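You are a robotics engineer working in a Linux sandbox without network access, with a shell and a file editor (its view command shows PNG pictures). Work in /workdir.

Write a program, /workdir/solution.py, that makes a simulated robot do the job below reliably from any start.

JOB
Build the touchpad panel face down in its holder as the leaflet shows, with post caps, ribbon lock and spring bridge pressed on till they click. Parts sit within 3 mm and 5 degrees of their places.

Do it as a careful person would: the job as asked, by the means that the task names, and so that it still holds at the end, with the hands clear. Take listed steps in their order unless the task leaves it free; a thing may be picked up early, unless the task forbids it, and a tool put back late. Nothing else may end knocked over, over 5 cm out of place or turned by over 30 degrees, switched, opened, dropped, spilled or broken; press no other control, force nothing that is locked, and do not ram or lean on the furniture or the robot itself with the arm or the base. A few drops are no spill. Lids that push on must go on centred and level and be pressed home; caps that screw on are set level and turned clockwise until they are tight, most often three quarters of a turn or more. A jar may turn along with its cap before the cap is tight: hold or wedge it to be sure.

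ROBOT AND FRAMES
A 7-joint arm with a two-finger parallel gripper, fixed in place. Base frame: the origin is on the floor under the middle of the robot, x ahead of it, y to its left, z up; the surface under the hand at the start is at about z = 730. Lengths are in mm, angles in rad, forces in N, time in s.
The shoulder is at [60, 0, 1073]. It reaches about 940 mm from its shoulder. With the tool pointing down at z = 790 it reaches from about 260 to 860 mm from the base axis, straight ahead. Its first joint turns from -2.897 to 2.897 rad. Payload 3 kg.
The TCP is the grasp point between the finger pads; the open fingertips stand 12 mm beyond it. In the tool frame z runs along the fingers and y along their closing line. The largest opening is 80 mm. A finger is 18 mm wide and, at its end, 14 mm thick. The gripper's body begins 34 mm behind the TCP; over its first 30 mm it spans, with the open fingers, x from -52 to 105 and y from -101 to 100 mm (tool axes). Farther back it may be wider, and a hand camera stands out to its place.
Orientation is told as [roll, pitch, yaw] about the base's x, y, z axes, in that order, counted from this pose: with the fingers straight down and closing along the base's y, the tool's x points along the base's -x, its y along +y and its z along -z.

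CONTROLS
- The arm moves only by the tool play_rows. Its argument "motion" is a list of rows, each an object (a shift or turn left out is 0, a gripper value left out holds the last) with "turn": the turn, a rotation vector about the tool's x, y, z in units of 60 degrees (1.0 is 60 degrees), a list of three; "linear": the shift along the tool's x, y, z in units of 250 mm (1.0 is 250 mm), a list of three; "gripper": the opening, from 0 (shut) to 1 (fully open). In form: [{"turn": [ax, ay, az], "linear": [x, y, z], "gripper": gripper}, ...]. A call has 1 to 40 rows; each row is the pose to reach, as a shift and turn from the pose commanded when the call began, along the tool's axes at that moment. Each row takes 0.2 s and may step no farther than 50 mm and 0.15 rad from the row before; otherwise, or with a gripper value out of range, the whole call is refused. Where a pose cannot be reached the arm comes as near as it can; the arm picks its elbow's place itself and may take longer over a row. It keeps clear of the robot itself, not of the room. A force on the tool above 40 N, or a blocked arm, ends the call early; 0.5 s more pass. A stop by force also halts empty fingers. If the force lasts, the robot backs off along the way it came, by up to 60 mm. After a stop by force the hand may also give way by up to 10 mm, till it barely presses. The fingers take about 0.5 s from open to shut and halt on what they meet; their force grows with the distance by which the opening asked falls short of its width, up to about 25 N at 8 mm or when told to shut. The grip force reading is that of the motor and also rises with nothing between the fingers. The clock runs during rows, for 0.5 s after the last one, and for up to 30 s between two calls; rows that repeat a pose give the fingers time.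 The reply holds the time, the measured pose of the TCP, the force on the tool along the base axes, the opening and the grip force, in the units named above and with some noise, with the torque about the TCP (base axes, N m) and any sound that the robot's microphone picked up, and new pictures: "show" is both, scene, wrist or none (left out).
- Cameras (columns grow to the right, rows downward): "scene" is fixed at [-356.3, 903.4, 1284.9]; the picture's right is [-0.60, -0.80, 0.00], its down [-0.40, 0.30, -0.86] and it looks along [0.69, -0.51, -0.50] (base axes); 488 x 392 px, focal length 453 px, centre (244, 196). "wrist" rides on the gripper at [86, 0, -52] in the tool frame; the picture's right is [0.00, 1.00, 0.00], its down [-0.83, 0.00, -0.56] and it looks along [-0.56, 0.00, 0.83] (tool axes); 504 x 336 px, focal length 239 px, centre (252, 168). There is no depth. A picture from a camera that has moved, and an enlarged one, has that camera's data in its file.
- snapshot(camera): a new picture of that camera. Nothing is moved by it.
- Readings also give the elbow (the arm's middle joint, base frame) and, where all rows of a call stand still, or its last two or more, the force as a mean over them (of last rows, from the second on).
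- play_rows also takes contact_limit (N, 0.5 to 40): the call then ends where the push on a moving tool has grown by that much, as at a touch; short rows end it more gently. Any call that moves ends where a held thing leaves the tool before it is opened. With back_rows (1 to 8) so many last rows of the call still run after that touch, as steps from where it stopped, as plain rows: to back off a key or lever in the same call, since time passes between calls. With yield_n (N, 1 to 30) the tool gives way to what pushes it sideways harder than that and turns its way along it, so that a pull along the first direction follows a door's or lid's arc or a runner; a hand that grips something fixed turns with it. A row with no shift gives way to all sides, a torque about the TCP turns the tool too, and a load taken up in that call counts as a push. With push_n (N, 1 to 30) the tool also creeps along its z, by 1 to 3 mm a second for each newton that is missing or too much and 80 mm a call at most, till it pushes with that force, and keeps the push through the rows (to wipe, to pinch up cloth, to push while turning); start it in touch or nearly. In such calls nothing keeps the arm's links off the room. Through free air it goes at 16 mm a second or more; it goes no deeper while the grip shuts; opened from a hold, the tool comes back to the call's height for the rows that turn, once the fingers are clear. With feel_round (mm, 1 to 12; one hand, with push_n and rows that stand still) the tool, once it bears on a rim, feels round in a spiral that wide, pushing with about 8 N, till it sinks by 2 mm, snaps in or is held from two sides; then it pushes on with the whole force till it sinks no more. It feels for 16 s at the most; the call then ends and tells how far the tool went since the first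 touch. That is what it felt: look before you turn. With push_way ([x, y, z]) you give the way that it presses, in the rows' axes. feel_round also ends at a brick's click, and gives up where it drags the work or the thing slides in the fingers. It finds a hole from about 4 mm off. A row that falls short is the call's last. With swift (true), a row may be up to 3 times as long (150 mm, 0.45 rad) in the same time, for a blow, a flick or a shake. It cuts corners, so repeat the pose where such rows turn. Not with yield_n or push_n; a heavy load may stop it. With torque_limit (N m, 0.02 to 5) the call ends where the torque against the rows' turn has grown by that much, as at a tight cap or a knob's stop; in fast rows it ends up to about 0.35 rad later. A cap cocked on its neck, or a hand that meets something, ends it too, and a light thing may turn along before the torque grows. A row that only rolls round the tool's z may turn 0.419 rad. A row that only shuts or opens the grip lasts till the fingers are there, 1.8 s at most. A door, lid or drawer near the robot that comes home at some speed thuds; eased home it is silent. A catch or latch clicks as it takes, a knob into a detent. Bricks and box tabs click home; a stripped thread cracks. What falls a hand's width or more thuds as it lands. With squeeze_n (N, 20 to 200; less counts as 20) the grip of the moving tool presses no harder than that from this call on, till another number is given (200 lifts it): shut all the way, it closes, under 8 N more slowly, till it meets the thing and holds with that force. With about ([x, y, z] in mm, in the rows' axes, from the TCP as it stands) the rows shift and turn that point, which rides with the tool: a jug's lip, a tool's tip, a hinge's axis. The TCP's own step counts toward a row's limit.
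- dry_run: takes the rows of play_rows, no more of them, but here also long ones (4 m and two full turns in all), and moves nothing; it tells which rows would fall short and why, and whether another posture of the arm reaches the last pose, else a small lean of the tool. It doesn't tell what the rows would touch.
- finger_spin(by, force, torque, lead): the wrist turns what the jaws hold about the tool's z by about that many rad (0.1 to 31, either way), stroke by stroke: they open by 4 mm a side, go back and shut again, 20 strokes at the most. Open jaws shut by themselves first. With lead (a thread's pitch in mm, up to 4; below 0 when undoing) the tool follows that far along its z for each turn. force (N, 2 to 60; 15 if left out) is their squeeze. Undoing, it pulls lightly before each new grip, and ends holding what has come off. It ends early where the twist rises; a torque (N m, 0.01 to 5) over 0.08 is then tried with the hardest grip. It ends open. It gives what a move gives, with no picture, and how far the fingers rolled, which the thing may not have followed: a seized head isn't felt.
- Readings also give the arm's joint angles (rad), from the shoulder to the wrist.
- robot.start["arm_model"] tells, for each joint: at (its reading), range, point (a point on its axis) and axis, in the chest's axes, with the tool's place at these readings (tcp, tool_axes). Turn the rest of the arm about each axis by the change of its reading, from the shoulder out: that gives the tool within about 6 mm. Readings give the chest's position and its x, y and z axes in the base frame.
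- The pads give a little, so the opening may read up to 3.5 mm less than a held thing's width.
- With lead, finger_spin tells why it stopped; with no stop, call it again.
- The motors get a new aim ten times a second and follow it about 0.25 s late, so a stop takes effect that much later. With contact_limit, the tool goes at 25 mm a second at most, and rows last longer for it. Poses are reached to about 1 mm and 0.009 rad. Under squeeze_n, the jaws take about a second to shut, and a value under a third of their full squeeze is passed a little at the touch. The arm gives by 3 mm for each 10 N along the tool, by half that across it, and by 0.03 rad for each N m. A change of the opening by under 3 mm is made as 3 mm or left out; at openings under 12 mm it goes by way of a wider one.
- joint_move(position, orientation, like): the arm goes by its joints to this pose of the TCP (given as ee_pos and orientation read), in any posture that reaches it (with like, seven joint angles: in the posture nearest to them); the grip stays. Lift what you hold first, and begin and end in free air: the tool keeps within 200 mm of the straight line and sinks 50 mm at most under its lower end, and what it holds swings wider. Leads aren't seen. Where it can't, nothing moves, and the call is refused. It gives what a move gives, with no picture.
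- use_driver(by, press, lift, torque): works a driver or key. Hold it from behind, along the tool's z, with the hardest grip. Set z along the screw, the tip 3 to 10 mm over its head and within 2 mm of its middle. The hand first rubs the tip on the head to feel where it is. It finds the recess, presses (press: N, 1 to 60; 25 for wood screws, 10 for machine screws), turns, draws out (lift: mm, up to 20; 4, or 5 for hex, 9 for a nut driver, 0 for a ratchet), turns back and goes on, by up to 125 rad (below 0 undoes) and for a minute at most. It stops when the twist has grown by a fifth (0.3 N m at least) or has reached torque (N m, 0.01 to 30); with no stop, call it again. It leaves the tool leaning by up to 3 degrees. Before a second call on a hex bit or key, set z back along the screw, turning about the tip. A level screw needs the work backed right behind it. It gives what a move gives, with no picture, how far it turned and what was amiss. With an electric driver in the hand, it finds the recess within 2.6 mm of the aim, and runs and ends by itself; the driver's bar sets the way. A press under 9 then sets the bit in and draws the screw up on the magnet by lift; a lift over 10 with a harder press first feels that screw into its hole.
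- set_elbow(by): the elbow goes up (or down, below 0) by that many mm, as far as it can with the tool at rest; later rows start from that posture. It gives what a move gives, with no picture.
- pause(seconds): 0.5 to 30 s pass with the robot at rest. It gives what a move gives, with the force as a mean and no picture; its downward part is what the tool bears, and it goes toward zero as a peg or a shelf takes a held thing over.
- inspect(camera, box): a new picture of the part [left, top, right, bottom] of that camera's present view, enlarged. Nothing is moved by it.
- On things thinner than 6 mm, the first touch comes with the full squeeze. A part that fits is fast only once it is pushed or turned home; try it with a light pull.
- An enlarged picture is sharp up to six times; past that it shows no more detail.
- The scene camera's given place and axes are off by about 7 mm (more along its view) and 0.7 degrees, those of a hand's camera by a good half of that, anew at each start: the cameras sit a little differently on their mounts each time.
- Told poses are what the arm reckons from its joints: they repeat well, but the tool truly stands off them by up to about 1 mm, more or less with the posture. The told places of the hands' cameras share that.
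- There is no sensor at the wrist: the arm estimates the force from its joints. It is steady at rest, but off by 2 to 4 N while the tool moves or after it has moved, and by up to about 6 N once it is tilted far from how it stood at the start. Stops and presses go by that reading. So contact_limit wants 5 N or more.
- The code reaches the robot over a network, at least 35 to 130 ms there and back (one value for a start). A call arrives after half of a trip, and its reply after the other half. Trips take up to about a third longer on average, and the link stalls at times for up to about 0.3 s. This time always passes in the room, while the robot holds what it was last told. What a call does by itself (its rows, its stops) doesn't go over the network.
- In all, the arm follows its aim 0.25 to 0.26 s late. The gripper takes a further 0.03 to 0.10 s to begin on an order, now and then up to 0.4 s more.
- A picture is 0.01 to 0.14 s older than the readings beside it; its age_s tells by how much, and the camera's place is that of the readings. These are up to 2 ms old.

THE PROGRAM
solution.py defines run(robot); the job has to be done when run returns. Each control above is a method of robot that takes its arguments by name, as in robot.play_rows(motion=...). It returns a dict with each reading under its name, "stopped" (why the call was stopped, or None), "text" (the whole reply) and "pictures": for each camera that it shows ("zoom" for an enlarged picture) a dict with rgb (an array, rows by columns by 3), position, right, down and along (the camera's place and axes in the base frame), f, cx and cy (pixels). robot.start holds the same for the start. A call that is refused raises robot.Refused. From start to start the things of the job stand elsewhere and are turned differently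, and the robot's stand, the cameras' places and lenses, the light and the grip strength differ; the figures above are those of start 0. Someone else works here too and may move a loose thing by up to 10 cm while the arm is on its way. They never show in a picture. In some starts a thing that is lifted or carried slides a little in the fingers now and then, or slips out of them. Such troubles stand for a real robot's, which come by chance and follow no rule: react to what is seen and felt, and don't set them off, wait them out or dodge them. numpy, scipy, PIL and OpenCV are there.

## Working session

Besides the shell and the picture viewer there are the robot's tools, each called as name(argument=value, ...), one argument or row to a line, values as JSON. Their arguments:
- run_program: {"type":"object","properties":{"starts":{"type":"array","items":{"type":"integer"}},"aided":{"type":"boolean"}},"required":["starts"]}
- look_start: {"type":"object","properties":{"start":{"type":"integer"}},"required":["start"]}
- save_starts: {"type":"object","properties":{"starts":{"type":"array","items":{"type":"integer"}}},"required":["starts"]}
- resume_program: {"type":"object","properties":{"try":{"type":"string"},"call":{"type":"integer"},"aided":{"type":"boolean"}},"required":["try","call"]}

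Start 0 reads:
time_s: 0.0
ee_pos: [373.3, 105.0, 1078.0]
orientation: [0.0, 0.0, 0.0]
wrist_force: [0.0, 0.0, 0.0]
moment: [0.0, 0.0, 0.0]
opening: 80.0
grasp_force: 0.0
joint angles: [0.648, -0.735, -0.293, 2.693, -0.211, 1.169, 0.511]
elbow: [-47.9, -111.0, 1361.0]
chest position: [-0.2, 0.1, 1073.0]
chest axes: [[1.0, 0.0, 0.0], [0.0, 1.0, 0.0], [0.0, 0.0, 1.0]]
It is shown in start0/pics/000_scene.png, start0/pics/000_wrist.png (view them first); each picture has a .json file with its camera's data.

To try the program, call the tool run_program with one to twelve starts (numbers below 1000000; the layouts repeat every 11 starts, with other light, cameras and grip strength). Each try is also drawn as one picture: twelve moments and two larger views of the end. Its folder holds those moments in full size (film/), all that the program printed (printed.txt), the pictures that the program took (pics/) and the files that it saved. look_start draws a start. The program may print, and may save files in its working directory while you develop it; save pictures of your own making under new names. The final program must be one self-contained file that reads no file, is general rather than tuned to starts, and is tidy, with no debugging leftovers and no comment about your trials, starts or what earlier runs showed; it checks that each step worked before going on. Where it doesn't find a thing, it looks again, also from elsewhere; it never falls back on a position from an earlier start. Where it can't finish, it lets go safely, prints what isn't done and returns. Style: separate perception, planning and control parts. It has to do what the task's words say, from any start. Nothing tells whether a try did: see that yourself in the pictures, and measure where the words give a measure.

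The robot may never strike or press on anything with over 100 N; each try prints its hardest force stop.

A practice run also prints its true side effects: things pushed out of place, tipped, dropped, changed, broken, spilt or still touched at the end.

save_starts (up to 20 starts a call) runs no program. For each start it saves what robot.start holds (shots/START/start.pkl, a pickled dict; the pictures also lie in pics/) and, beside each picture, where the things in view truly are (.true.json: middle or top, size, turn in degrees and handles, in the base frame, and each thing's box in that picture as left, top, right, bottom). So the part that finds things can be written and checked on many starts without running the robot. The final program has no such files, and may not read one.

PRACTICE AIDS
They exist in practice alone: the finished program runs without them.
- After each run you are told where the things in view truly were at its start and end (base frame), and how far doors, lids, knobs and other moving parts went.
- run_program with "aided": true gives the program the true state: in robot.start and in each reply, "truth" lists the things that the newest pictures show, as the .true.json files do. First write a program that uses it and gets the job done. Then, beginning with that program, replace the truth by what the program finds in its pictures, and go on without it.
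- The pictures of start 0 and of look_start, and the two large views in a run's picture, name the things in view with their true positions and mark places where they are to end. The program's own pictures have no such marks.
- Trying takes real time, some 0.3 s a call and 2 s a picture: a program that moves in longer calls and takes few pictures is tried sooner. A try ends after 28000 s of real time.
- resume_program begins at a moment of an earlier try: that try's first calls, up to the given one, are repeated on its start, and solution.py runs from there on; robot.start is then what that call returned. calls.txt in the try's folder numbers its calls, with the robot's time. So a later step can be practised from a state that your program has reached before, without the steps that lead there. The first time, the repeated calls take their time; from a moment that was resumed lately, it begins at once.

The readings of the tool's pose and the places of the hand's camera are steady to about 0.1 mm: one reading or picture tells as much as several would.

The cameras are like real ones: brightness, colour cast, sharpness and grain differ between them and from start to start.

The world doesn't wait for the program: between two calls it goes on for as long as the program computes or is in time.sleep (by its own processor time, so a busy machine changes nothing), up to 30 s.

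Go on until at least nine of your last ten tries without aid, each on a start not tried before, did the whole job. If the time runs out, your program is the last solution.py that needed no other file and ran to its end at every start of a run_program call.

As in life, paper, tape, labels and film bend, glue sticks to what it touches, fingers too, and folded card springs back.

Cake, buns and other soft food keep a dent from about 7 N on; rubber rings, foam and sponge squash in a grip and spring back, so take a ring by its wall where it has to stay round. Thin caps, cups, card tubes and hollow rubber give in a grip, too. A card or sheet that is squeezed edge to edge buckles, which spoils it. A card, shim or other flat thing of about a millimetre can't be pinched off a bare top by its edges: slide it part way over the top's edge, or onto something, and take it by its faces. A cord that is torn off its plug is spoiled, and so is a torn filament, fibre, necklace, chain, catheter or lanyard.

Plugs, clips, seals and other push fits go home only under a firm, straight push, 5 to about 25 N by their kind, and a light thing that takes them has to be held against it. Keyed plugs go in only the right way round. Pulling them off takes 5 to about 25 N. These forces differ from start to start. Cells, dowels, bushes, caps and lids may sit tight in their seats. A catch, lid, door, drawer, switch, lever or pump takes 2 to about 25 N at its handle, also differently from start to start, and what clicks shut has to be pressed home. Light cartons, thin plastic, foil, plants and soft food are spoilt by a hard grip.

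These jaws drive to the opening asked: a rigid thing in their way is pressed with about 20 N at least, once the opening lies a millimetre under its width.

```bash
cd /workdir; ls -laR . | head -50; cat start0/pics/*.json; nproc; python3 -V
```

```text
.:
total 16
drwxr-xr-x  4 agent agent 4096 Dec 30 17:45 .
drwxr-xr-x 22 root  root  4096 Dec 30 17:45 ..
drwxr-xr-x  2 agent agent 4096 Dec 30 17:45 pics
drwxr-xr-x  3 agent agent 4096 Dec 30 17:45 start0

./pics:
total 8
drwxr-xr-x 2 agent agent 4096 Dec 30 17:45 .
drwxr-xr-x 4 agent agent 4096 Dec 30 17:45 ..

./start0:
total 12
drwxr-xr-x 3 agent agent 4096 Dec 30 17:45 .
drwxr-xr-x 4 agent agent 4096 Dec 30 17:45 ..
drwxr-xr-x 2 agent agent 4096 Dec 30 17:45 pics

./start0/pics:
total 540
drwxr-xr-x 2 agent agent   4096 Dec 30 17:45 .
drwxr-xr-x 3 agent agent   4096 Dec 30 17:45 ..
-rw-r--r-- 1 agent agent    197 Jan  1  1970 000_scene.json
-rw-r--r-- 1 agent agent 305067 Jan  1  1970 000_scene.png
-rw-r--r-- 1 agent agent    195 Jan  1  1970 000_wrist.json
-rw-r--r-- 1 agent agent 228061 Jan  1  1970 000_wrist.png
{"position": [-356.3, 903.4, 1284.9], "right": [-0.5951, -0.8037, 0.0], "down": [-0.4049, 0.2998, -0.8638], "along": [0.6942, -0.514, -0.5038], "f": 453.4, "cx": 244.0, "cy": 196.0, "age_s": 0.046}{"position": [287.9, 104.3, 1129.3], "right": [0.0004, 1.0, -0.0005], "down": [0.8271, -0.0001, 0.5621], "along": [0.5621, -0.0007, -0.8271], "f": 239.0, "cx": 252.0, "cy": 168.0, "age_s": 0.027}2
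Python 3.13.15
```

View /workdir/start0/pics/000_scene.png

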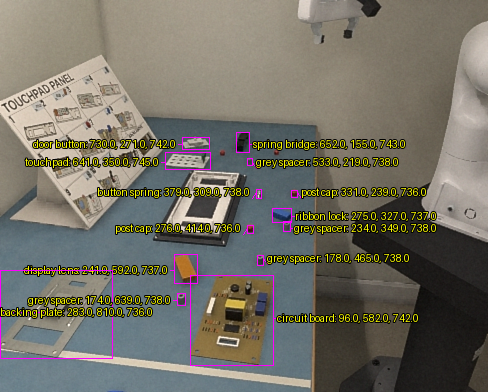

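View /workdir/start0/pics/000_wrist.png

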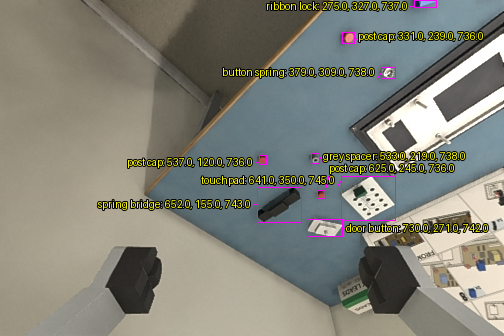

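save_starts(
  starts=[0,1,2,3,4,5,6,7,8,9,10],
)

```text
shots/0: start.pkl, pics/000_scene.true.json, pics/000_wrist.true.json
shots/1: start.pkl, pics/000_scene.true.json, pics/000_wrist.true.json
shots/2: start.pkl, pics/000_scene.true.json, pics/000_wrist.true.json
shots/3: start.pkl, pics/000_scene.true.json, pics/000_wrist.true.json
shots/4: start.pkl, pics/000_scene.true.json, pics/000_wrist.true.json
shots/5: start.pkl, pics/000_scene.true.json, pics/000_wrist.true.json
shots/6: start.pkl, pics/000_scene.true.json, pics/000_wrist.true.json
shots/7: start.pkl, pics/000_scene.true.json, pics/000_wrist.true.json
shots/8: start.pkl, pics/000_scene.true.json, pics/000_wrist.true.json
shots/9: start.pkl, pics/000_scene.true.json, pics/000_wrist.true.json
shots/10: start.pkl, pics/000_scene.true.json, pics/000_wrist.true.json
```

look_start(
  start=1,
)

```text
time_s: 0.0
ee_pos: [502.0, 188.6, 1011.1]
orientation: [0.0, 0.0, 0.0]
wrist_force: [0.0, 0.0, 0.0]
moment: [0.0, 0.0, 0.0]
opening: 80.0
grasp_force: 0.0
joint angles: [0.4, -0.124, 0.003, 2.379, 0.0, 0.887, 0.403]
elbow: [98.9, 17.1, 1397.0]
chest position: [-0.0, -0.0, 1072.9]
chest axes: [[1.0, 0.0, 0.0], [0.0, 1.0, 0.0], [0.0, 0.0, 1.0]]
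pictures: runs/002_start1/pics/000_scene.png, runs/002_start1/pics/000_wrist.png
```

```bash
cd /workdir; ls -R shots/0 runs; cat shots/0/pics/000_scene.true.json; echo; cat shots/0/pics/000_wrist.true.json; python3 -c "
import pickle
d=pickle.load(open('shots/0/start.pkl','rb'))
for k,v in d.items():
    if k!='pictures': print(k, v)
"
```

```text
runs:
002_start1

runs/002_start1:
pics

runs/002_start1/pics:
000_scene.json
000_scene.png
000_wrist.json
000_wrist.png

shots/0:
pics
start.pkl

shots/0/pics:
000_scene.json
000_scene.png
000_scene.true.json
000_wrist.json
000_wrist.png
000_wrist.true.json
{"time_s": 0.0, "things": [{"name": "display lens", "centre": [241.0, 592.0, 737.0], "size": [26.0, 66.0, 14.0], "yaw": 75.0, "tilt": 0, "foot_top_z": [730.0, 744.0], "box": [174, 254, 197, 283]}, {"name": "touchpad", "centre": [641.0, 350.0, 745.0], "size": [106.0, 70.0, 31.0], "yaw": -137.0, "tilt": 0, "foot_top_z": [730.0, 761.0], "box": [165, 152, 210, 169]}, {"name": "backing plate", "centre": [283.0, 810.0, 736.0], "size": [186.0, 104.0, 13.0], "yaw": -48.0, "tilt": 0, "foot_top_z": [730.0, 743.0], "box": [0, 270, 112, 358]}, {"name": "circuit board", "centre": [96.0, 582.0, 742.0], "size": [186.0, 104.0, 24.0], "yaw": 134.0, "tilt": 0, "foot_top_z": [730.0, 754.0], "box": [190, 275, 273, 365]}, {"name": "grey spacer", "centre": [234.0, 349.0, 738.0], "size": [12.0, 12.0, 16.0], "yaw": 11.0, "tilt": 0, "foot_top_z": [730.0, 746.0], "box": [283, 221, 290, 231]}, {"name": "grey spacer", "centre": [174.0, 639.0, 738.0], "size": [12.0, 12.0, 16.0], "yaw": 27.0, "tilt": 0, "foot_top_z": [730.0, 746.0], "box": [177, 293, 185, 305]}, {"name": "grey spacer", "centre": [533.0, 219.0, 738.0], "size": [12.0, 12.0, 16.0], "yaw": -106.0, "tilt": 0, "foot_top_z": [730.0, 746.0],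 "box": [247, 158, 252, 165]}, {"name": "grey spacer", "centre": [178.0, 465.0, 738.0], "size": [12.0, 12.0, 16.0], "yaw": -37.0, "tilt": 0, "foot_top_z": [730.0, 746.0], "box": [257, 255, 263, 265]}, {"name": "door button", "centre": [730.0, 271.0, 742.0], "size": [42.0, 72.0, 25.0], "yaw": -16.0, "tilt": 0, "foot_top_z": [730.0, 755.0], "box": [182, 137, 209, 149]}, {"name": "button spring", "centre": [379.0, 309.0, 738.0], "size": [14.0, 14.0, 16.0], "yaw": 77.0, "tilt": 0, "foot_top_z": [730.0, 746.0], "box": [256, 189, 261, 198]}, {"name": "post cap", "centre": [625.0, 245.0, 736.0], "size": [14.0, 14.0, 12.0], "yaw": -14.0, "tilt": 0, "foot_top_z": [730.0, 742.0]}, {"name": "post cap", "centre": [537.0, 120.0, 736.0], "size": [14.0, 14.0, 12.0], "yaw": -29.0, "tilt": 0, "foot_top_z": [730.0, 742.0]}, {"name": "post cap", "centre": [276.0, 414.0, 736.0], "size": [14.0, 14.0, 12.0], "yaw": -27.0, "tilt": 0, "foot_top_z": [730.0, 742.0], "box": [247, 225, 253, 233]}, {"name": "post cap", "centre": [331.0, 239.0, 736.0], "size": [14.0, 14.0, 12.0], "yaw": 96.0, "tilt": 0, "foot_top_z": [730.0, 742.0], "box": [291, 190, 297, 197]}, {"name": "ribbon lock", "centre": [275.0, 327.0, 737.0], "size": [20.0, 38.0, 14.0], "yaw": -74.0, "tilt": 0, "foot_top_z": [730.0, 744.0], "box": [272, 208, 291, 222]}, {"name": "spring bridge", "centre": [652.0, 155.0, 743.0], "size": [22.0, 104.0, 26.0], "yaw": -136.0, "tilt": 0, "foot_top_z": [730.0, 756.0], "box": [236, 132, 249, 152]}]}
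{"time_s": 0.0, "things": [{"name": "display lens", "centre": [241.0, 592.0, 737.0], "size": [26.0, 66.0, 14.0], "yaw": 75.0, "tilt": 0, "foot_top_z": [730.0, 744.0]}, {"name": "touchpad", "centre": [641.0, 350.0, 745.0], "size": [106.0, 70.0, 31.0], "yaw": -137.0, "tilt": 0, "foot_top_z": [730.0, 761.0], "box": [341, 176, 395, 220]}, {"name": "backing plate", "centre": [283.0, 810.0, 736.0], "size": [186.0, 104.0, 13.0], "yaw": -48.0, "tilt": 0, "foot_top_z": [730.0, 743.0]}, {"name": "circuit board", "centre": [96.0, 582.0, 742.0], "size": [186.0, 104.0, 24.0], "yaw": 134.0, "tilt": 0, "foot_top_z": [730.0, 754.0]}, {"name": "grey spacer", "centre": [234.0, 349.0, 738.0], "size": [12.0, 12.0, 16.0], "yaw": 11.0, "tilt": 0, "foot_top_z": [730.0, 746.0]}, {"name": "grey spacer", "centre": [174.0, 639.0, 738.0], "size": [12.0, 12.0, 16.0], "yaw": 27.0, "tilt": 0, "foot_top_z": [730.0, 746.0]}, {"name": "grey spacer", "centre": [533.0, 219.0, 738.0], "size": [12.0, 12.0, 16.0], "yaw": -106.0, "tilt": 0, "foot_top_z": [730.0, 746.0], "box": [311, 153, 319, 163]}, {"name": "grey spacer", "centre": [178.0, 465.0, 738.0], "size": [12.0, 12.0, 16.0], "yaw": -37.0, "tilt": 0, "foot_top_z": [730.0, 746.0]}, {"name": "door button", "centre": [730.0, 271.0, 742.0], "size": [42.0, 72.0, 25.0], "yaw": -16.0, "tilt": 0, "foot_top_z": [730.0, 755.0], "box": [307, 219, 342, 236]}, {"name": "button spring", "centre": [379.0, 309.0, 738.0], "size": [14.0, 14.0, 16.0], "yaw": 77.0, "tilt": 0, "foot_top_z": [730.0, 746.0], "box": [381, 67, 395, 78]}, {"name": "post cap", "centre": [625.0, 245.0, 736.0], "size": [14.0, 14.0, 12.0], "yaw": -14.0, "tilt": 0, "foot_top_z": [730.0, 742.0], "box": [317, 190, 325, 198]}, {"name": "post cap", "centre": [537.0, 120.0, 736.0], "size": [14.0, 14.0, 12.0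], "yaw": -29.0, "tilt": 0, "foot_top_z": [730.0, 742.0], "box": [259, 155, 266, 164]}, {"name": "post cap", "centre": [276.0, 414.0, 736.0], "size": [14.0, 14.0, 12.0], "yaw": -27.0, "tilt": 0, "foot_top_z": [730.0, 742.0]}, {"name": "post cap", "centre": [331.0, 239.0, 736.0], "size": [14.0, 14.0, 12.0], "yaw": 96.0, "tilt": 0, "foot_top_z": [730.0, 742.0], "box": [342, 32, 354, 43]}, {"name": "ribbon lock", "centre": [275.0, 327.0, 737.0], "size": [20.0, 38.0, 14.0], "yaw": -74.0, "tilt": 0, "foot_top_z": [730.0, 744.0], "box": [414, 0, 436, 7]}, {"name": "spring bridge", "centre": [652.0, 155.0, 743.0], "size": [22.0, 104.0, 26.0], "yaw": -136.0, "tilt": 0, "foot_top_z": [730.0, 756.0], "box": [257, 187, 301, 222]}]}stopped None
text time_s: 0.0
ee_pos: [373.3, 105.0, 1078.0]
orientation: [0.0, 0.0, 0.0]
wrist_force: [0.0, 0.0, 0.0]
moment: [0.0, 0.0, 0.0]
opening: 80.0
grasp_force: 0.0
joint angles: [0.648, -0.735, -0.293, 2.693, -0.211, 1.169, 0.511]
elbow: [-47.9, -111.0, 1361.0]
chest position: [-0.2, 0.1, 1073.0]
chest axes: [[1.0, 0.0, 0.0], [0.0, 1.0, 0.0], [0.0, 0.0, 1.0]]
time_s 0.0
ee_pos [373.3, 105.0, 1078.0]
orientation [0.0, 0.0, 0.0]
wrist_force [0.0, 0.0, 0.0]
moment [0.0, 0.0, 0.0]
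opening 80.0
grasp_force 0.0
joint angles [0.648, -0.735, -0.293, 2.693, -0.211, 1.169, 0.511]
elbow [-47.9, -111.0, 1361.0]
chest position [-0.2, 0.1, 1073.0]
chest axes [[1.0, 0.0, 0.0], [0.0, 1.0, 0.0], [0.0, 0.0, 1.0]]
arm_model {'at': [0.64822, -0.73391, -0.29304, 2.69252, -0.21171, 1.17007, 0.51191], 'range': [[-2.86234, 2.86234], [-1.72788, 1.72788], [-2.86234, 2.86234], [0.10472, 3.03687], [-2.86234, 2.86234], [-0.57596, 3.12414], [-3.64774, 2.07694]], 'point': [[60.0, 0.0, 0.0], [60.0, 0.0, 0.0], [-108.7, -127.8, 234.6], [-47.6, -111.4, 287.6], [296.6, 62.0, 211.8], [296.6, 62.0, 211.8], [373.3, 105.1, 104.8]], 'axis': [[0.0, 0.0, 1.0], [-0.6038, 0.7971, 0.0], [-0.5339, -0.4044, 0.7426], [-0.4071, 0.8926, 0.1935], [0.8027, 0.4507, -0.3905], [-0.4896, 0.8719, 0.0], [-0.0005, -0.0003, -1.0]], 'slides': [False, False, False, False, False, False, False], 'tcp': [373.3, 105.0, 4.8], 'tool_axes': [[-1.0, 0.0002, 0.0005], [0.0002, 1.0, -0.0003], [-0.0005, -0.0003, -1.0]]}
```

View /workdir/runs/002_start1/pics/000_scene.png

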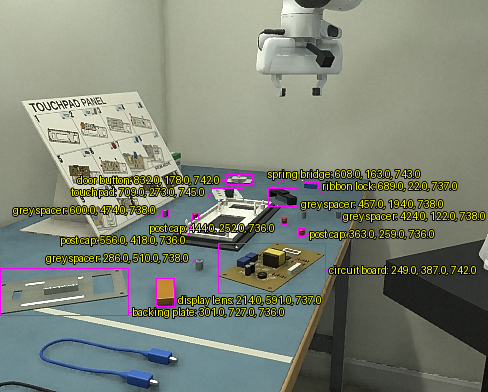

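View /workdir/runs/002_start1/pics/000_wrist.png

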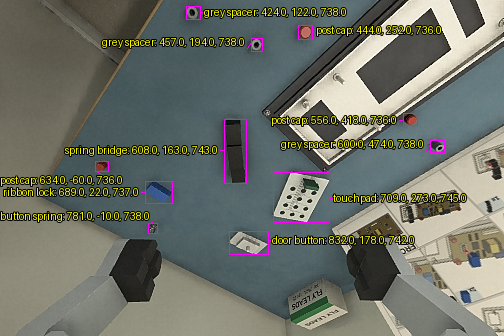

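```bash
cd /workdir; mkdir -p dev view; cat > dev/mont.py <<'E'
import pickle, numpy as np, json
from PIL import Image
ims=[]
for cam in ('scene','wrist'):
    rows=[]
    L=[pickle.load(open(f'shots/{s}/start.pkl','rb'))['pictures'][cam]['rgb'] for s in range(11)]
    L.append(np.zeros_like(L[0]))
    M=np.vstack([np.hstack(L[i*4:i*4+4]) for i in range(3)])
    Image.fromarray(M).save(f'view/m_{cam}.png')
for s in range(11):
    d=pickle.load(open(f'shots/{s}/start.pkl','rb'))
    print(s,d['ee_pos'],d['orientation'],d['chest position'],d['pictures']['scene']['position'],d['pictures']['scene']['f'],d['pictures']['wrist']['f'],d['pictures']['wrist']['rgb'].shape)
    T=json.load(open(f'shots/{s}/pics/000_scene.true.json'))['things']
    for t in T: print('    ',t['name'],t['centre'],t['size'],t['yaw'],t['tilt'],t['foot_top_z'], round(np.hypot(*t['centre'][:2])), round(np.degrees(np.arctan2(t['centre'][1],t['centre'][0]))))
E
python3 dev/mont.py
```

```text
0 [373.3, 105.0, 1078.0] [0.0, 0.0, 0.0] [-0.2, 0.1, 1073.0] [-356.3  903.4 1284.9] 453.4 239.0 (336, 504, 3)
     display lens [241.0, 592.0, 737.0] [26.0, 66.0, 14.0] 75.0 0 [730.0, 744.0] 639 68
     touchpad [641.0, 350.0, 745.0] [106.0, 70.0, 31.0] -137.0 0 [730.0, 761.0] 730 29
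     backing plate [283.0, 810.0, 736.0] [186.0, 104.0, 13.0] -48.0 0 [730.0, 743.0] 858 71
     circuit board [96.0, 582.0, 742.0] [186.0, 104.0, 24.0] 134.0 0 [730.0, 754.0] 590 81
     grey spacer [234.0, 349.0, 738.0] [12.0, 12.0, 16.0] 11.0 0 [730.0, 746.0] 420 56
     grey spacer [174.0, 639.0, 738.0] [12.0, 12.0, 16.0] 27.0 0 [730.0, 746.0] 662 75
     grey spacer [533.0, 219.0, 738.0] [12.0, 12.0, 16.0] -106.0 0 [730.0, 746.0] 576 22
     grey spacer [178.0, 465.0, 738.0] [12.0, 12.0, 16.0] -37.0 0 [730.0, 746.0] 498 69
     door button [730.0, 271.0, 742.0] [42.0, 72.0, 25.0] -16.0 0 [730.0, 755.0] 779 20
     button spring [379.0, 309.0, 738.0] [14.0, 14.0, 16.0] 77.0 0 [730.0, 746.0] 489 39
     post cap [625.0, 245.0, 736.0] [14.0, 14.0, 12.0] -14.0 0 [730.0, 742.0] 671 21
     post cap [537.0, 120.0, 736.0] [14.0, 14.0, 12.0] -29.0 0 [730.0, 742.0] 550 13
     post cap [276.0, 414.0, 736.0] [14.0, 14.0, 12.0] -27.0 0 [730.0, 742.0] 498 56
     post cap [331.0, 239.0, 736.0] [14.0, 14.0, 12.0] 96.0 0 [730.0, 742.0] 408 36
     ribbon lock [275.0, 327.0, 737.0] [20.0, 38.0, 14.0] -74.0 0 [730.0, 744.0] 427 50
     spring bridge [652.0, 155.0, 743.0] [22.0, 104.0, 26.0] -136.0 0 [730.0, 756.0] 670 13
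1 [502.0, 188.6, 1011.1] [0.0, 0.0, 0.0] [-0.0, -0.0, 1072.9] [-420.   771.  1058.7] 479.6 239.0 (336, 504, 3)
     display lens [214.0, 591.0, 737.0] [26.0, 66.0, 14.0] 73.0 0 [730.0, 744.0] 629 70
     touchpad [709.0, 273.0, 745.0] [106.0, 70.0, 31.0] 166.0 0 [730.0, 761.0] 760 21
     backing plate [301.0, 727.0, 736.0] [186.0, 104.0, 13.0] 83.0 0 [730.0, 743.0] 787 68
     circuit board [249.0, 387.0, 742.0] [186.0, 104.0, 24.0] -60.0 0 [730.0, 754.0] 460 57
     grey spacer [424.0, 122.0, 738.0] [12.0, 12.0, 16.0] 34.0 0 [730.0, 746.0] 441 16
     grey spacer [286.0, 510.0, 738.0] [12.0, 12.0, 16.0] -55.0 0 [730.0, 746.0] 585 61
     grey spacer [600.0, 474.0, 738.0] [12.0, 12.0, 16.0] 86.0 0 [730.0, 746.0] 765 38
     grey spacer [457.0, 194.0, 738.0] [12.0, 12.0, 16.0] -81.0 0 [730.0, 746.0] 496 23
     door button [832.0, 178.0, 742.0] [42.0, 72.0, 25.0] 145.0 0 [730.0, 755.0] 851 12
     button spring [781.0, -10.0, 738.0] [14.0, 14.0, 16.0] -99.0 0 [730.0, 746.0] 781 -1
     post cap [363.0, 259.0, 736.0] [14.0, 14.0, 12.0] 156.0 0 [730.0, 742.0] 446 36
     post cap [634.0, -60.0, 736.0] [14.0, 14.0, 12.0] -157.0 0 [730.0, 742.0] 637 -5
     post cap [444.0, 252.0, 736.0] [14.0, 14.0, 12.0] 24.0 0 [730.0, 742.0] 511 30
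     post cap [556.0, 418.0, 736.0] [14.0, 14.0, 12.0] 138.0 0 [730.0, 742.0] 696 37
     ribbon lock [689.0, 22.0, 737.0] [20.0, 38.0, 14.0] -45.0 0 [730.0, 744.0] 689 2
     spring bridge [608.0, 163.0, 743.0] [22.0, 104.0, 26.0] 93.0 0 [730.0, 756.0] 629 15
2 [483.3, 42.7, 1024.6] [0.0, 0.0, 0.0] [0.1, -0.1, 1073.1] [ 320.8 1154.5 1113.2] 538.5 239.0 (336, 504, 3)
     display lens [550.0, 605.0, 737.0] [26.0, 66.0, 14.0] -160.0 0 [730.0, 744.0] 818 48
     touchpad [739.0, -159.0, 745.0] [106.0, 70.0, 31.0] 172.0 0 [730.0, 761.0] 756 -12
     backing plate [691.0, 537.0, 736.0] [186.0, 104.0, 13.0] -175.0 0 [730.0, 743.0] 875 38
     circuit board [477.0, 422.0, 742.0] [186.0, 104.0, 24.0] 107.0 0 [730.0, 754.0] 637 41
     grey spacer [460.0, 551.0, 738.0] [12.0, 12.0, 16.0] -138.0 0 [730.0, 746.0] 718 50
     grey spacer [469.0, 42.0, 738.0] [12.0, 12.0, 16.0] 122.0 0 [730.0, 746.0] 471 5
     grey spacer [460.0, -85.0, 738.0] [12.0, 12.0, 16.0] -66.0 0 [730.0, 746.0] 468 -10
     grey spacer [630.0, 410.0, 738.0] [12.0, 12.0, 16.0] 153.0 0 [730.0, 746.0] 752 33
     door button [666.0, -33.0, 742.0] [42.0, 72.0, 25.0] -68.0 0 [730.0, 755.0] 667 -3
     button spring [409.0, -216.0, 738.0] [14.0, 14.0, 16.0] -32.0 0 [730.0, 746.0] 463 -28
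     post cap [537.0, -87.0, 736.0] [14.0, 14.0, 12.0] 42.0 0 [730.0, 742.0] 544 -9
     post cap [571.0, -117.0, 736.0] [14.0, 14.0, 12.0] -95.0 0 [730.0, 742.0] 583 -12
     post cap [601.0, -217.0, 736.0] [14.0, 14.0, 12.0] -52.0 0 [730.0, 742.0] 639 -20
     post cap [484.0, -16.0, 736.0] [14.0, 14.0, 12.0] -154.0 0 [730.0, 742.0] 484 -2
     ribbon lock [611.0, -103.0, 737.0] [20.0, 38.0, 14.0] -179.0 0 [730.0, 744.0] 620 -10
     spring bridge [387.0, -85.0, 743.0] [22.0, 104.0, 26.0] 8.0 0 [730.0, 756.0] 396 -12
3 [414.6, 297.2, 981.9] [-0.002, 0.0, 0.0] [0.1, -0.1, 1072.8] [-510.4  596.8 1226.5] 494.4 239.0 (336, 504, 3)
     display lens [35.0, 533.0, 737.0] [26.0, 66.0, 14.0] 175.0 0 [730.0, 744.0] 534 86
     touchpad [618.0, 279.0, 745.0] [106.0, 70.0, 31.0] -52.0 0 [730.0, 761.0] 678 24
     backing plate [259.0, 791.0, 736.0] [186.0, 104.0, 13.0] 61.0 0 [730.0, 743.0] 832 72
     circuit board [179.0, 594.0, 742.0] [186.0, 104.0, 24.0] 130.0 0 [730.0, 754.0] 620 73
     grey spacer [325.0, 297.0, 738.0] [12.0, 12.0, 16.0] -162.0 0 [730.0, 746.0] 440 42
     grey spacer [357.0, 732.0, 738.0] [12.0, 12.0, 16.0] 72.0 0 [730.0, 746.0] 814 64
     grey spacer [309.0, 391.0, 738.0] [12.0, 12.0, 16.0] -51.0 0 [730.0, 746.0] 498 52
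     grey spacer [347.0, 327.0, 738.0] [12.0, 12.0, 16.0] 116.0 0 [730.0, 746.0] 477 43
     door button [695.0, 104.0, 742.0] [42.0, 72.0, 25.0] -131.0 0 [730.0, 755.0] 703 9
     button spring [729.0, 217.0, 738.0] [14.0, 14.0, 16.0] 92.0 0 [730.0, 746.0] 761 17
     post cap [521.0, 484.0, 736.0] [14.0, 14.0, 12.0] 104.0 0 [730.0, 742.0] 711 43
     post cap [445.0, 138.0, 736.0] [14.0, 14.0, 12.0] 138.0 0 [730.0, 742.0] 466 17
     post cap [455.0, 573.0, 736.0] [14.0, 14.0, 12.0] -37.0 0 [730.0, 742.0] 732 52
     post cap [449.0, 243.0, 736.0] [14.0, 14.0, 12.0] -129.0 0 [730.0, 742.0] 511 28
     ribbon lock [262.0, 316.0, 737.0] [20.0, 38.0, 14.0] 126.0 0 [730.0, 744.0] 410 50
     spring bridge [555.0, 222.0, 743.0] [22.0, 104.0, 26.0] 46.0 0 [730.0, 756.0] 598 22
4 [447.4, 79.2, 1059.9] [0.0, 0.0, 0.0] [-0.1, 0.1, 1073.0] [-446.1  819.6 1107.3] 489.1 239.0 (336, 504, 3)
     display lens [82.0, 639.0, 737.0] [26.0, 66.0, 14.0] -140.0 0 [730.0, 744.0] 644 83
     touchpad [790.0, 368.0, 745.0] [106.0, 70.0, 31.0] 46.0 0 [730.0, 761.0] 872 25
     backing plate [322.0, 819.0, 736.0] [186.0, 104.0, 13.0] 70.0 0 [730.0, 743.0] 880 69
     circuit board [257.0, 525.0, 742.0] [186.0, 104.0, 24.0] -121.0 0 [730.0, 754.0] 585 64
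     grey spacer [664.0, 499.0, 738.0] [12.0, 12.0, 16.0] -90.0 0 [730.0, 746.0] 831 37
     grey spacer [411.0, 695.0, 738.0] [12.0, 12.0, 16.0] 91.0 0 [730.0, 746.0] 807 59
     grey spacer [402.0, 436.0, 738.0] [12.0, 12.0, 16.0] 145.0 0 [730.0, 746.0] 593 47
     grey spacer [422.0, 379.0, 738.0] [12.0, 12.0, 16.0] 175.0 0 [730.0, 746.0] 567 42
     door button [549.0, 209.0, 742.0] [42.0, 72.0, 25.0] -142.0 0 [730.0, 755.0] 587 21
     button spring [664.0, 350.0, 738.0] [14.0, 14.0, 16.0] -117.0 0 [730.0, 746.0] 751 28
     post cap [675.0, 261.0, 736.0] [14.0, 14.0, 12.0] -158.0 0 [730.0, 742.0] 724 21
     post cap [600.0, 245.0, 736.0] [14.0, 14.0, 12.0] -114.0 0 [730.0, 742.0] 648 22
     post cap [515.0, 637.0, 736.0] [14.0, 14.0, 12.0] -47.0 0 [730.0, 742.0] 819 51
     post cap [769.0, 450.0, 736.0] [14.0, 14.0, 12.0] 112.0 0 [730.0, 742.0] 891 30
     ribbon lock [442.0, 255.0, 737.0] [20.0, 38.0, 14.0] -150.0 0 [730.0, 744.0] 510 30
     spring bridge [769.0, 217.0, 743.0] [22.0, 104.0, 26.0] 25.0 0 [730.0, 756.0] 799 16
5 [376.2, 414.9, 1061.1] [0.002, 0.0, -0.001] [0.1, -0.1, 1073.0] [-457.9  756.5 1166.1] 503.2 239.0 (336, 504, 3)
     display lens [389.0, 677.0, 737.0] [26.0, 66.0, 14.0] -50.0 0 [730.0, 744.0] 781 60
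     touchpad [689.0, 320.0, 745.0] [106.0, 70.0, 31.0] -25.0 0 [730.0, 761.0] 760 25
     backing plate [305.0, 829.0, 736.0] [186.0, 104.0, 13.0] 90.0 0 [730.0, 743.0] 883 70
     circuit board [202.0, 552.0, 742.0] [186.0, 104.0, 24.0] -28.0 0 [730.0, 754.0] 588 70
     grey spacer [360.0, 420.0, 738.0] [12.0, 12.0, 16.0] 22.0 0 [730.0, 746.0] 553 49
     grey spacer [401.0, 372.0, 738.0] [12.0, 12.0, 16.0] 110.0 0 [730.0, 746.0] 547 43
     grey spacer [623.0, 258.0, 738.0] [12.0, 12.0, 16.0] -140.0 0 [730.0, 746.0] 674 22
     grey spacer [497.0, 306.0, 738.0] [12.0, 12.0, 16.0] 125.0 0 [730.0, 746.0] 584 32
     door button [824.0, 219.0, 742.0] [42.0, 72.0, 25.0] 114.0 0 [730.0, 755.0] 853 15
     button spring [671.0, 145.0, 738.0] [14.0, 14.0, 16.0] 97.0 0 [730.0, 746.0] 686 12
     post cap [553.0, 308.0, 736.0] [14.0, 14.0, 12.0] -105.0 0 [730.0, 742.0] 633 29
     post cap [437.0, 422.0, 736.0] [14.0, 14.0, 12.0] 27.0 0 [730.0, 742.0] 607 44
     post cap [510.0, 616.0, 736.0] [14.0, 14.0, 12.0] -39.0 0 [730.0, 742.0] 800 50
     post cap [326.0, 388.0, 736.0] [14.0, 14.0, 12.0] -11.0 0 [730.0, 742.0] 507 50
     ribbon lock [605.0, 541.0, 737.0] [20.0, 38.0, 14.0] -156.0 0 [730.0, 744.0] 812 42
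     spring bridge [547.0, 223.0, 743.0] [22.0, 104.0, 26.0] -124.0 0 [730.0, 756.0] 591 22
6 [457.2, 162.3, 989.8] [0.0, 0.0, 0.002] [-0.0, -0.0, 1073.1] [-513.2  413.8 1194.6] 477.7 239.0 (336, 504, 3)
     display lens [333.0, 573.0, 737.0] [26.0, 66.0, 14.0] -5.0 0 [730.0, 744.0] 663 60
     touchpad [641.0, 178.0, 745.0] [106.0, 70.0, 31.0] -132.0 0 [730.0, 761.0] 665 16
     backing plate [238.0, 684.0, 736.0] [186.0, 104.0, 13.0] 69.0 0 [730.0, 743.0] 724 71
     circuit board [80.0, 473.0, 742.0] [186.0, 104.0, 24.0] 125.0 0 [730.0, 754.0] 480 80
     grey spacer [406.0, 532.0, 738.0] [12.0, 12.0, 16.0] -61.0 0 [730.0, 746.0] 669 53
     grey spacer [182.0, 349.0, 738.0] [12.0, 12.0, 16.0] -89.0 0 [730.0, 746.0] 394 62
     grey spacer [280.0, 228.0, 738.0] [12.0, 12.0, 16.0] 75.0 0 [730.0, 746.0] 361 39
     grey spacer [324.0, 248.0, 738.0] [12.0, 12.0, 16.0] 26.0 0 [730.0, 746.0] 408 37
     door button [528.0, 197.0, 742.0] [42.0, 72.0, 25.0] 128.0 0 [730.0, 755.0] 564 20
     button spring [778.0, 58.0, 738.0] [14.0, 14.0, 16.0] 172.0 0 [730.0, 746.0] 780 4
     post cap [502.0, -23.0, 736.0] [14.0, 14.0, 12.0] 32.0 0 [730.0, 742.0] 503 -3
     post cap [555.0, -12.0, 736.0] [14.0, 14.0, 12.0] -20.0 0 [730.0, 742.0] 555 -1
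     post cap [320.0, 311.0, 736.0] [14.0, 14.0, 12.0] -157.0 0 [730.0, 742.0] 446 44
     post cap [482.0, 36.0, 736.0] [14.0, 14.0, 12.0] 27.0 0 [730.0, 742.0] 483 4
     ribbon lock [822.0, 294.0, 737.0] [20.0, 38.0, 14.0] 123.0 0 [730.0, 744.0] 873 20
     spring bridge [731.0, 0.0, 743.0] [22.0, 104.0, 26.0] 92.0 0 [730.0, 756.0] 731 0
7 [25.1, 460.7, 976.9] [0.0, 0.0, 0.0] [0.0, -0.1, 1073.0] [-301.9  953.7 1199.3] 412.3 239.0 (336, 504, 3)
     display lens [116.0, 657.0, 737.0] [26.0, 66.0, 14.0] 57.0 0 [730.0, 744.0] 667 80
     touchpad [650.0, 213.0, 745.0] [106.0, 70.0, 31.0] -144.0 0 [730.0, 761.0] 684 18
     backing plate [318.0, 804.0, 736.0] [186.0, 104.0, 13.0] -17.0 0 [730.0, 743.0] 865 68
     circuit board [233.0, 570.0, 742.0] [186.0, 104.0, 24.0] 53.0 0 [730.0, 754.0] 616 68
     grey spacer [117.0, 585.0, 738.0] [12.0, 12.0, 16.0] -66.0 0 [730.0, 746.0] 597 79
     grey spacer [581.0, 643.0, 738.0] [12.0, 12.0, 16.0] 50.0 0 [730.0, 746.0] 867 48
     grey spacer [436.0, 398.0, 738.0] [12.0, 12.0, 16.0] -152.0 0 [730.0, 746.0] 590 42
     grey spacer [504.0, 649.0, 738.0] [12.0, 12.0, 16.0] 9.0 0 [730.0, 746.0] 822 52
     door button [594.0, 309.0, 742.0] [42.0, 72.0, 25.0] 124.0 0 [730.0, 755.0] 670 27
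     button spring [286.0, 478.0, 738.0] [14.0, 14.0, 16.0] 100.0 0 [730.0, 746.0] 557 59
     post cap [390.0, 370.0, 736.0] [14.0, 14.0, 12.0] -137.0 0 [730.0, 742.0] 538 43
     post cap [639.0, 531.0, 736.0] [14.0, 14.0, 12.0] 67.0 0 [730.0, 742.0] 831 40
     ribbon lock [378.0, 321.0, 737.0] [20.0, 38.0, 14.0] 8.0 0 [730.0, 744.0] 496 40
     spring bridge [752.0, 91.0, 743.0] [22.0, 104.0, 26.0] -158.0 0 [730.0, 756.0] 757 7
     blue plug [56.0, 782.0, 736.0] [12.0, 12.0, 36.0] -45.0 90 [730.0, 742.0] 784 86
8 [454.8, 120.1, 1020.9] [0.0, 0.0, 0.0] [-0.1, 0.1, 1073.0] [-123.9  703.7 1225.2] 527.7 239.0 (336, 504, 3)
     display lens [462.0, 498.0, 737.0] [26.0, 66.0, 14.0] 158.0 0 [730.0, 744.0] 679 47
     touchpad [648.0, -140.0, 745.0] [106.0, 70.0, 31.0] 161.0 0 [730.0, 761.0] 663 -12
     backing plate [663.0, 397.0, 736.0] [186.0, 104.0, 13.0] -170.0 0 [730.0, 743.0] 773 31
     circuit board [483.0, 345.0, 742.0] [186.0, 104.0, 24.0] -86.0 0 [730.0, 754.0] 594 36
     grey spacer [455.0, -117.0, 738.0] [12.0, 12.0, 16.0] -112.0 0 [730.0, 746.0] 470 -14
     grey spacer [476.0, -177.0, 738.0] [12.0, 12.0, 16.0] -133.0 0 [730.0, 746.0] 508 -20
     grey spacer [439.0, 113.0, 738.0] [12.0, 12.0, 16.0] 57.0 0 [730.0, 746.0] 453 14
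     grey spacer [482.0, -6.0, 738.0] [12.0, 12.0, 16.0] 120.0 0 [730.0, 746.0] 482 -1
     door button [543.0, -130.0, 742.0] [42.0, 72.0, 25.0] 170.0 0 [730.0, 755.0] 558 -13
     button spring [777.0, 45.0, 738.0] [14.0, 14.0, 16.0] -52.0 0 [730.0, 746.0] 778 3
     post cap [525.0, 15.0, 736.0] [14.0, 14.0, 12.0] 66.0 0 [730.0, 742.0] 525 2
     post cap [483.0, -211.0, 736.0] [14.0, 14.0, 12.0] 89.0 0 [730.0, 742.0] 527 -24
     post cap [545.0, 101.0, 736.0] [14.0, 14.0, 12.0] -120.0 0 [730.0, 742.0] 554 10
     post cap [776.0, 133.0, 736.0] [14.0, 14.0, 12.0] -79.0 0 [730.0, 742.0] 787 10
     ribbon lock [508.0, 152.0, 737.0] [20.0, 38.0, 14.0] 172.0 0 [730.0, 744.0] 530 17
     spring bridge [638.0, -268.0, 743.0] [22.0, 104.0, 26.0] -71.0 0 [730.0, 756.0] 692 -23
9 [125.6, 386.8, 1011.9] [0.0, 0.0, 0.0] [0.0, 0.1, 1072.9] [-424.8  896.5 1049.9] 412.1 239.0 (336, 504, 3)
     display lens [11.0, 614.0, 737.0] [26.0, 66.0, 14.0] -17.0 0 [730.0, 744.0] 614 89
     touchpad [672.0, 293.0, 745.0] [106.0, 70.0, 31.0] 163.0 0 [730.0, 761.0] 733 24
     backing plate [257.0, 766.0, 736.0] [186.0, 104.0, 13.0] 51.0 0 [730.0, 743.0] 808 71
     circuit board [164.0, 562.0, 742.0] [186.0, 104.0, 24.0] 141.0 0 [730.0, 754.0] 585 74
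     grey spacer [114.0, 481.0, 738.0] [12.0, 12.0, 16.0] 175.0 0 [730.0, 746.0] 494 77
     grey spacer [417.0, 229.0, 738.0] [12.0, 12.0, 16.0] -21.0 0 [730.0, 746.0] 476 29
     grey spacer [133.0, 429.0, 738.0] [12.0, 12.0, 16.0] 105.0 0 [730.0, 746.0] 449 73
     grey spacer [571.0, 209.0, 738.0] [12.0, 12.0, 16.0] -120.0 0 [730.0, 746.0] 608 20
     door button [559.0, 473.0, 742.0] [42.0, 72.0, 25.0] 97.0 0 [730.0, 755.0] 732 40
     button spring [344.0, 217.0, 738.0] [14.0, 14.0, 16.0] 120.0 0 [730.0, 746.0] 407 32
     post cap [511.0, 262.0, 736.0] [14.0, 14.0, 12.0] -64.0 0 [730.0, 742.0] 574 27
     post cap [382.0, 310.0, 736.0] [14.0, 14.0, 12.0] 127.0 0 [730.0, 742.0] 492 39
     post cap [236.0, 381.0, 736.0] [14.0, 14.0, 12.0] -178.0 0 [730.0, 742.0] 448 58
     ribbon lock [526.0, 92.0, 737.0] [20.0, 38.0, 14.0] -1.0 0 [730.0, 744.0] 534 10
     spring bridge [718.0, 101.0, 743.0] [22.0, 104.0, 26.0] -166.0 0 [730.0, 756.0] 725 8
     panel frame [420.0, 434.0, 753.0] [270.0, 116.0, 34.0] -45.0 0 [736.0, 770.0] 604 46
10 [234.5, 460.9, 996.1] [0.0, 0.0, 0.0] [0.1, -0.3, 1073.0] [-473.5  807.5 1232.9] 459.7 239.0 (336, 504, 3)
     display lens [-13.0, 567.0, 737.0] [26.0, 66.0, 14.0] -116.0 0 [730.0, 744.0] 567 91
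     touchpad [568.0, 212.0, 745.0] [106.0, 70.0, 31.0] -128.0 0 [730.0, 761.0] 606 20
     backing plate [327.0, 717.0, 736.0] [186.0, 104.0, 13.0] 5.0 0 [730.0, 743.0] 788 65
     circuit board [195.0, 532.0, 742.0] [186.0, 104.0, 24.0] 123.0 0 [730.0, 754.0] 567 70
     grey spacer [493.0, 529.0, 738.0] [12.0, 12.0, 16.0] 150.0 0 [730.0, 746.0] 723 47
     grey spacer [268.0, 374.0, 738.0] [12.0, 12.0, 16.0] -92.0 0 [730.0, 746.0] 460 54
     grey spacer [351.0, 269.0, 738.0] [12.0, 12.0, 16.0] 103.0 0 [730.0, 746.0] 442 37
     grey spacer [549.0, 469.0, 738.0] [12.0, 12.0, 16.0] -67.0 0 [730.0, 746.0] 722 41
     door button [744.0, 140.0, 742.0] [42.0, 72.0, 25.0] -130.0 0 [730.0, 755.0] 757 11
     post cap [443.0, 566.0, 736.0] [14.0, 14.0, 12.0] -97.0 0 [730.0, 742.0] 719 52
     post cap [386.0, 250.0, 736.0] [14.0, 14.0, 12.0] -96.0 0 [730.0, 742.0] 460 33
     post cap [579.0, 73.0, 736.0] [14.0, 14.0, 12.0] 7.0 0 [730.0, 742.0] 584 7
     post cap [604.0, 422.0, 736.0] [14.0, 14.0, 12.0] -101.0 0 [730.0, 742.0] 737 35
     ribbon lock [672.0, 264.0, 737.0] [20.0, 38.0, 14.0] -109.0 0 [730.0, 744.0] 722 21
     spring bridge [644.0, 38.0, 743.0] [22.0, 104.0, 26.0] -81.0 0 [730.0, 756.0] 645 3
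     panel frame [455.0, 399.0, 753.0] [270.0, 116.0, 34.0] -45.0 0 [736.0, 770.0] 605 41
```

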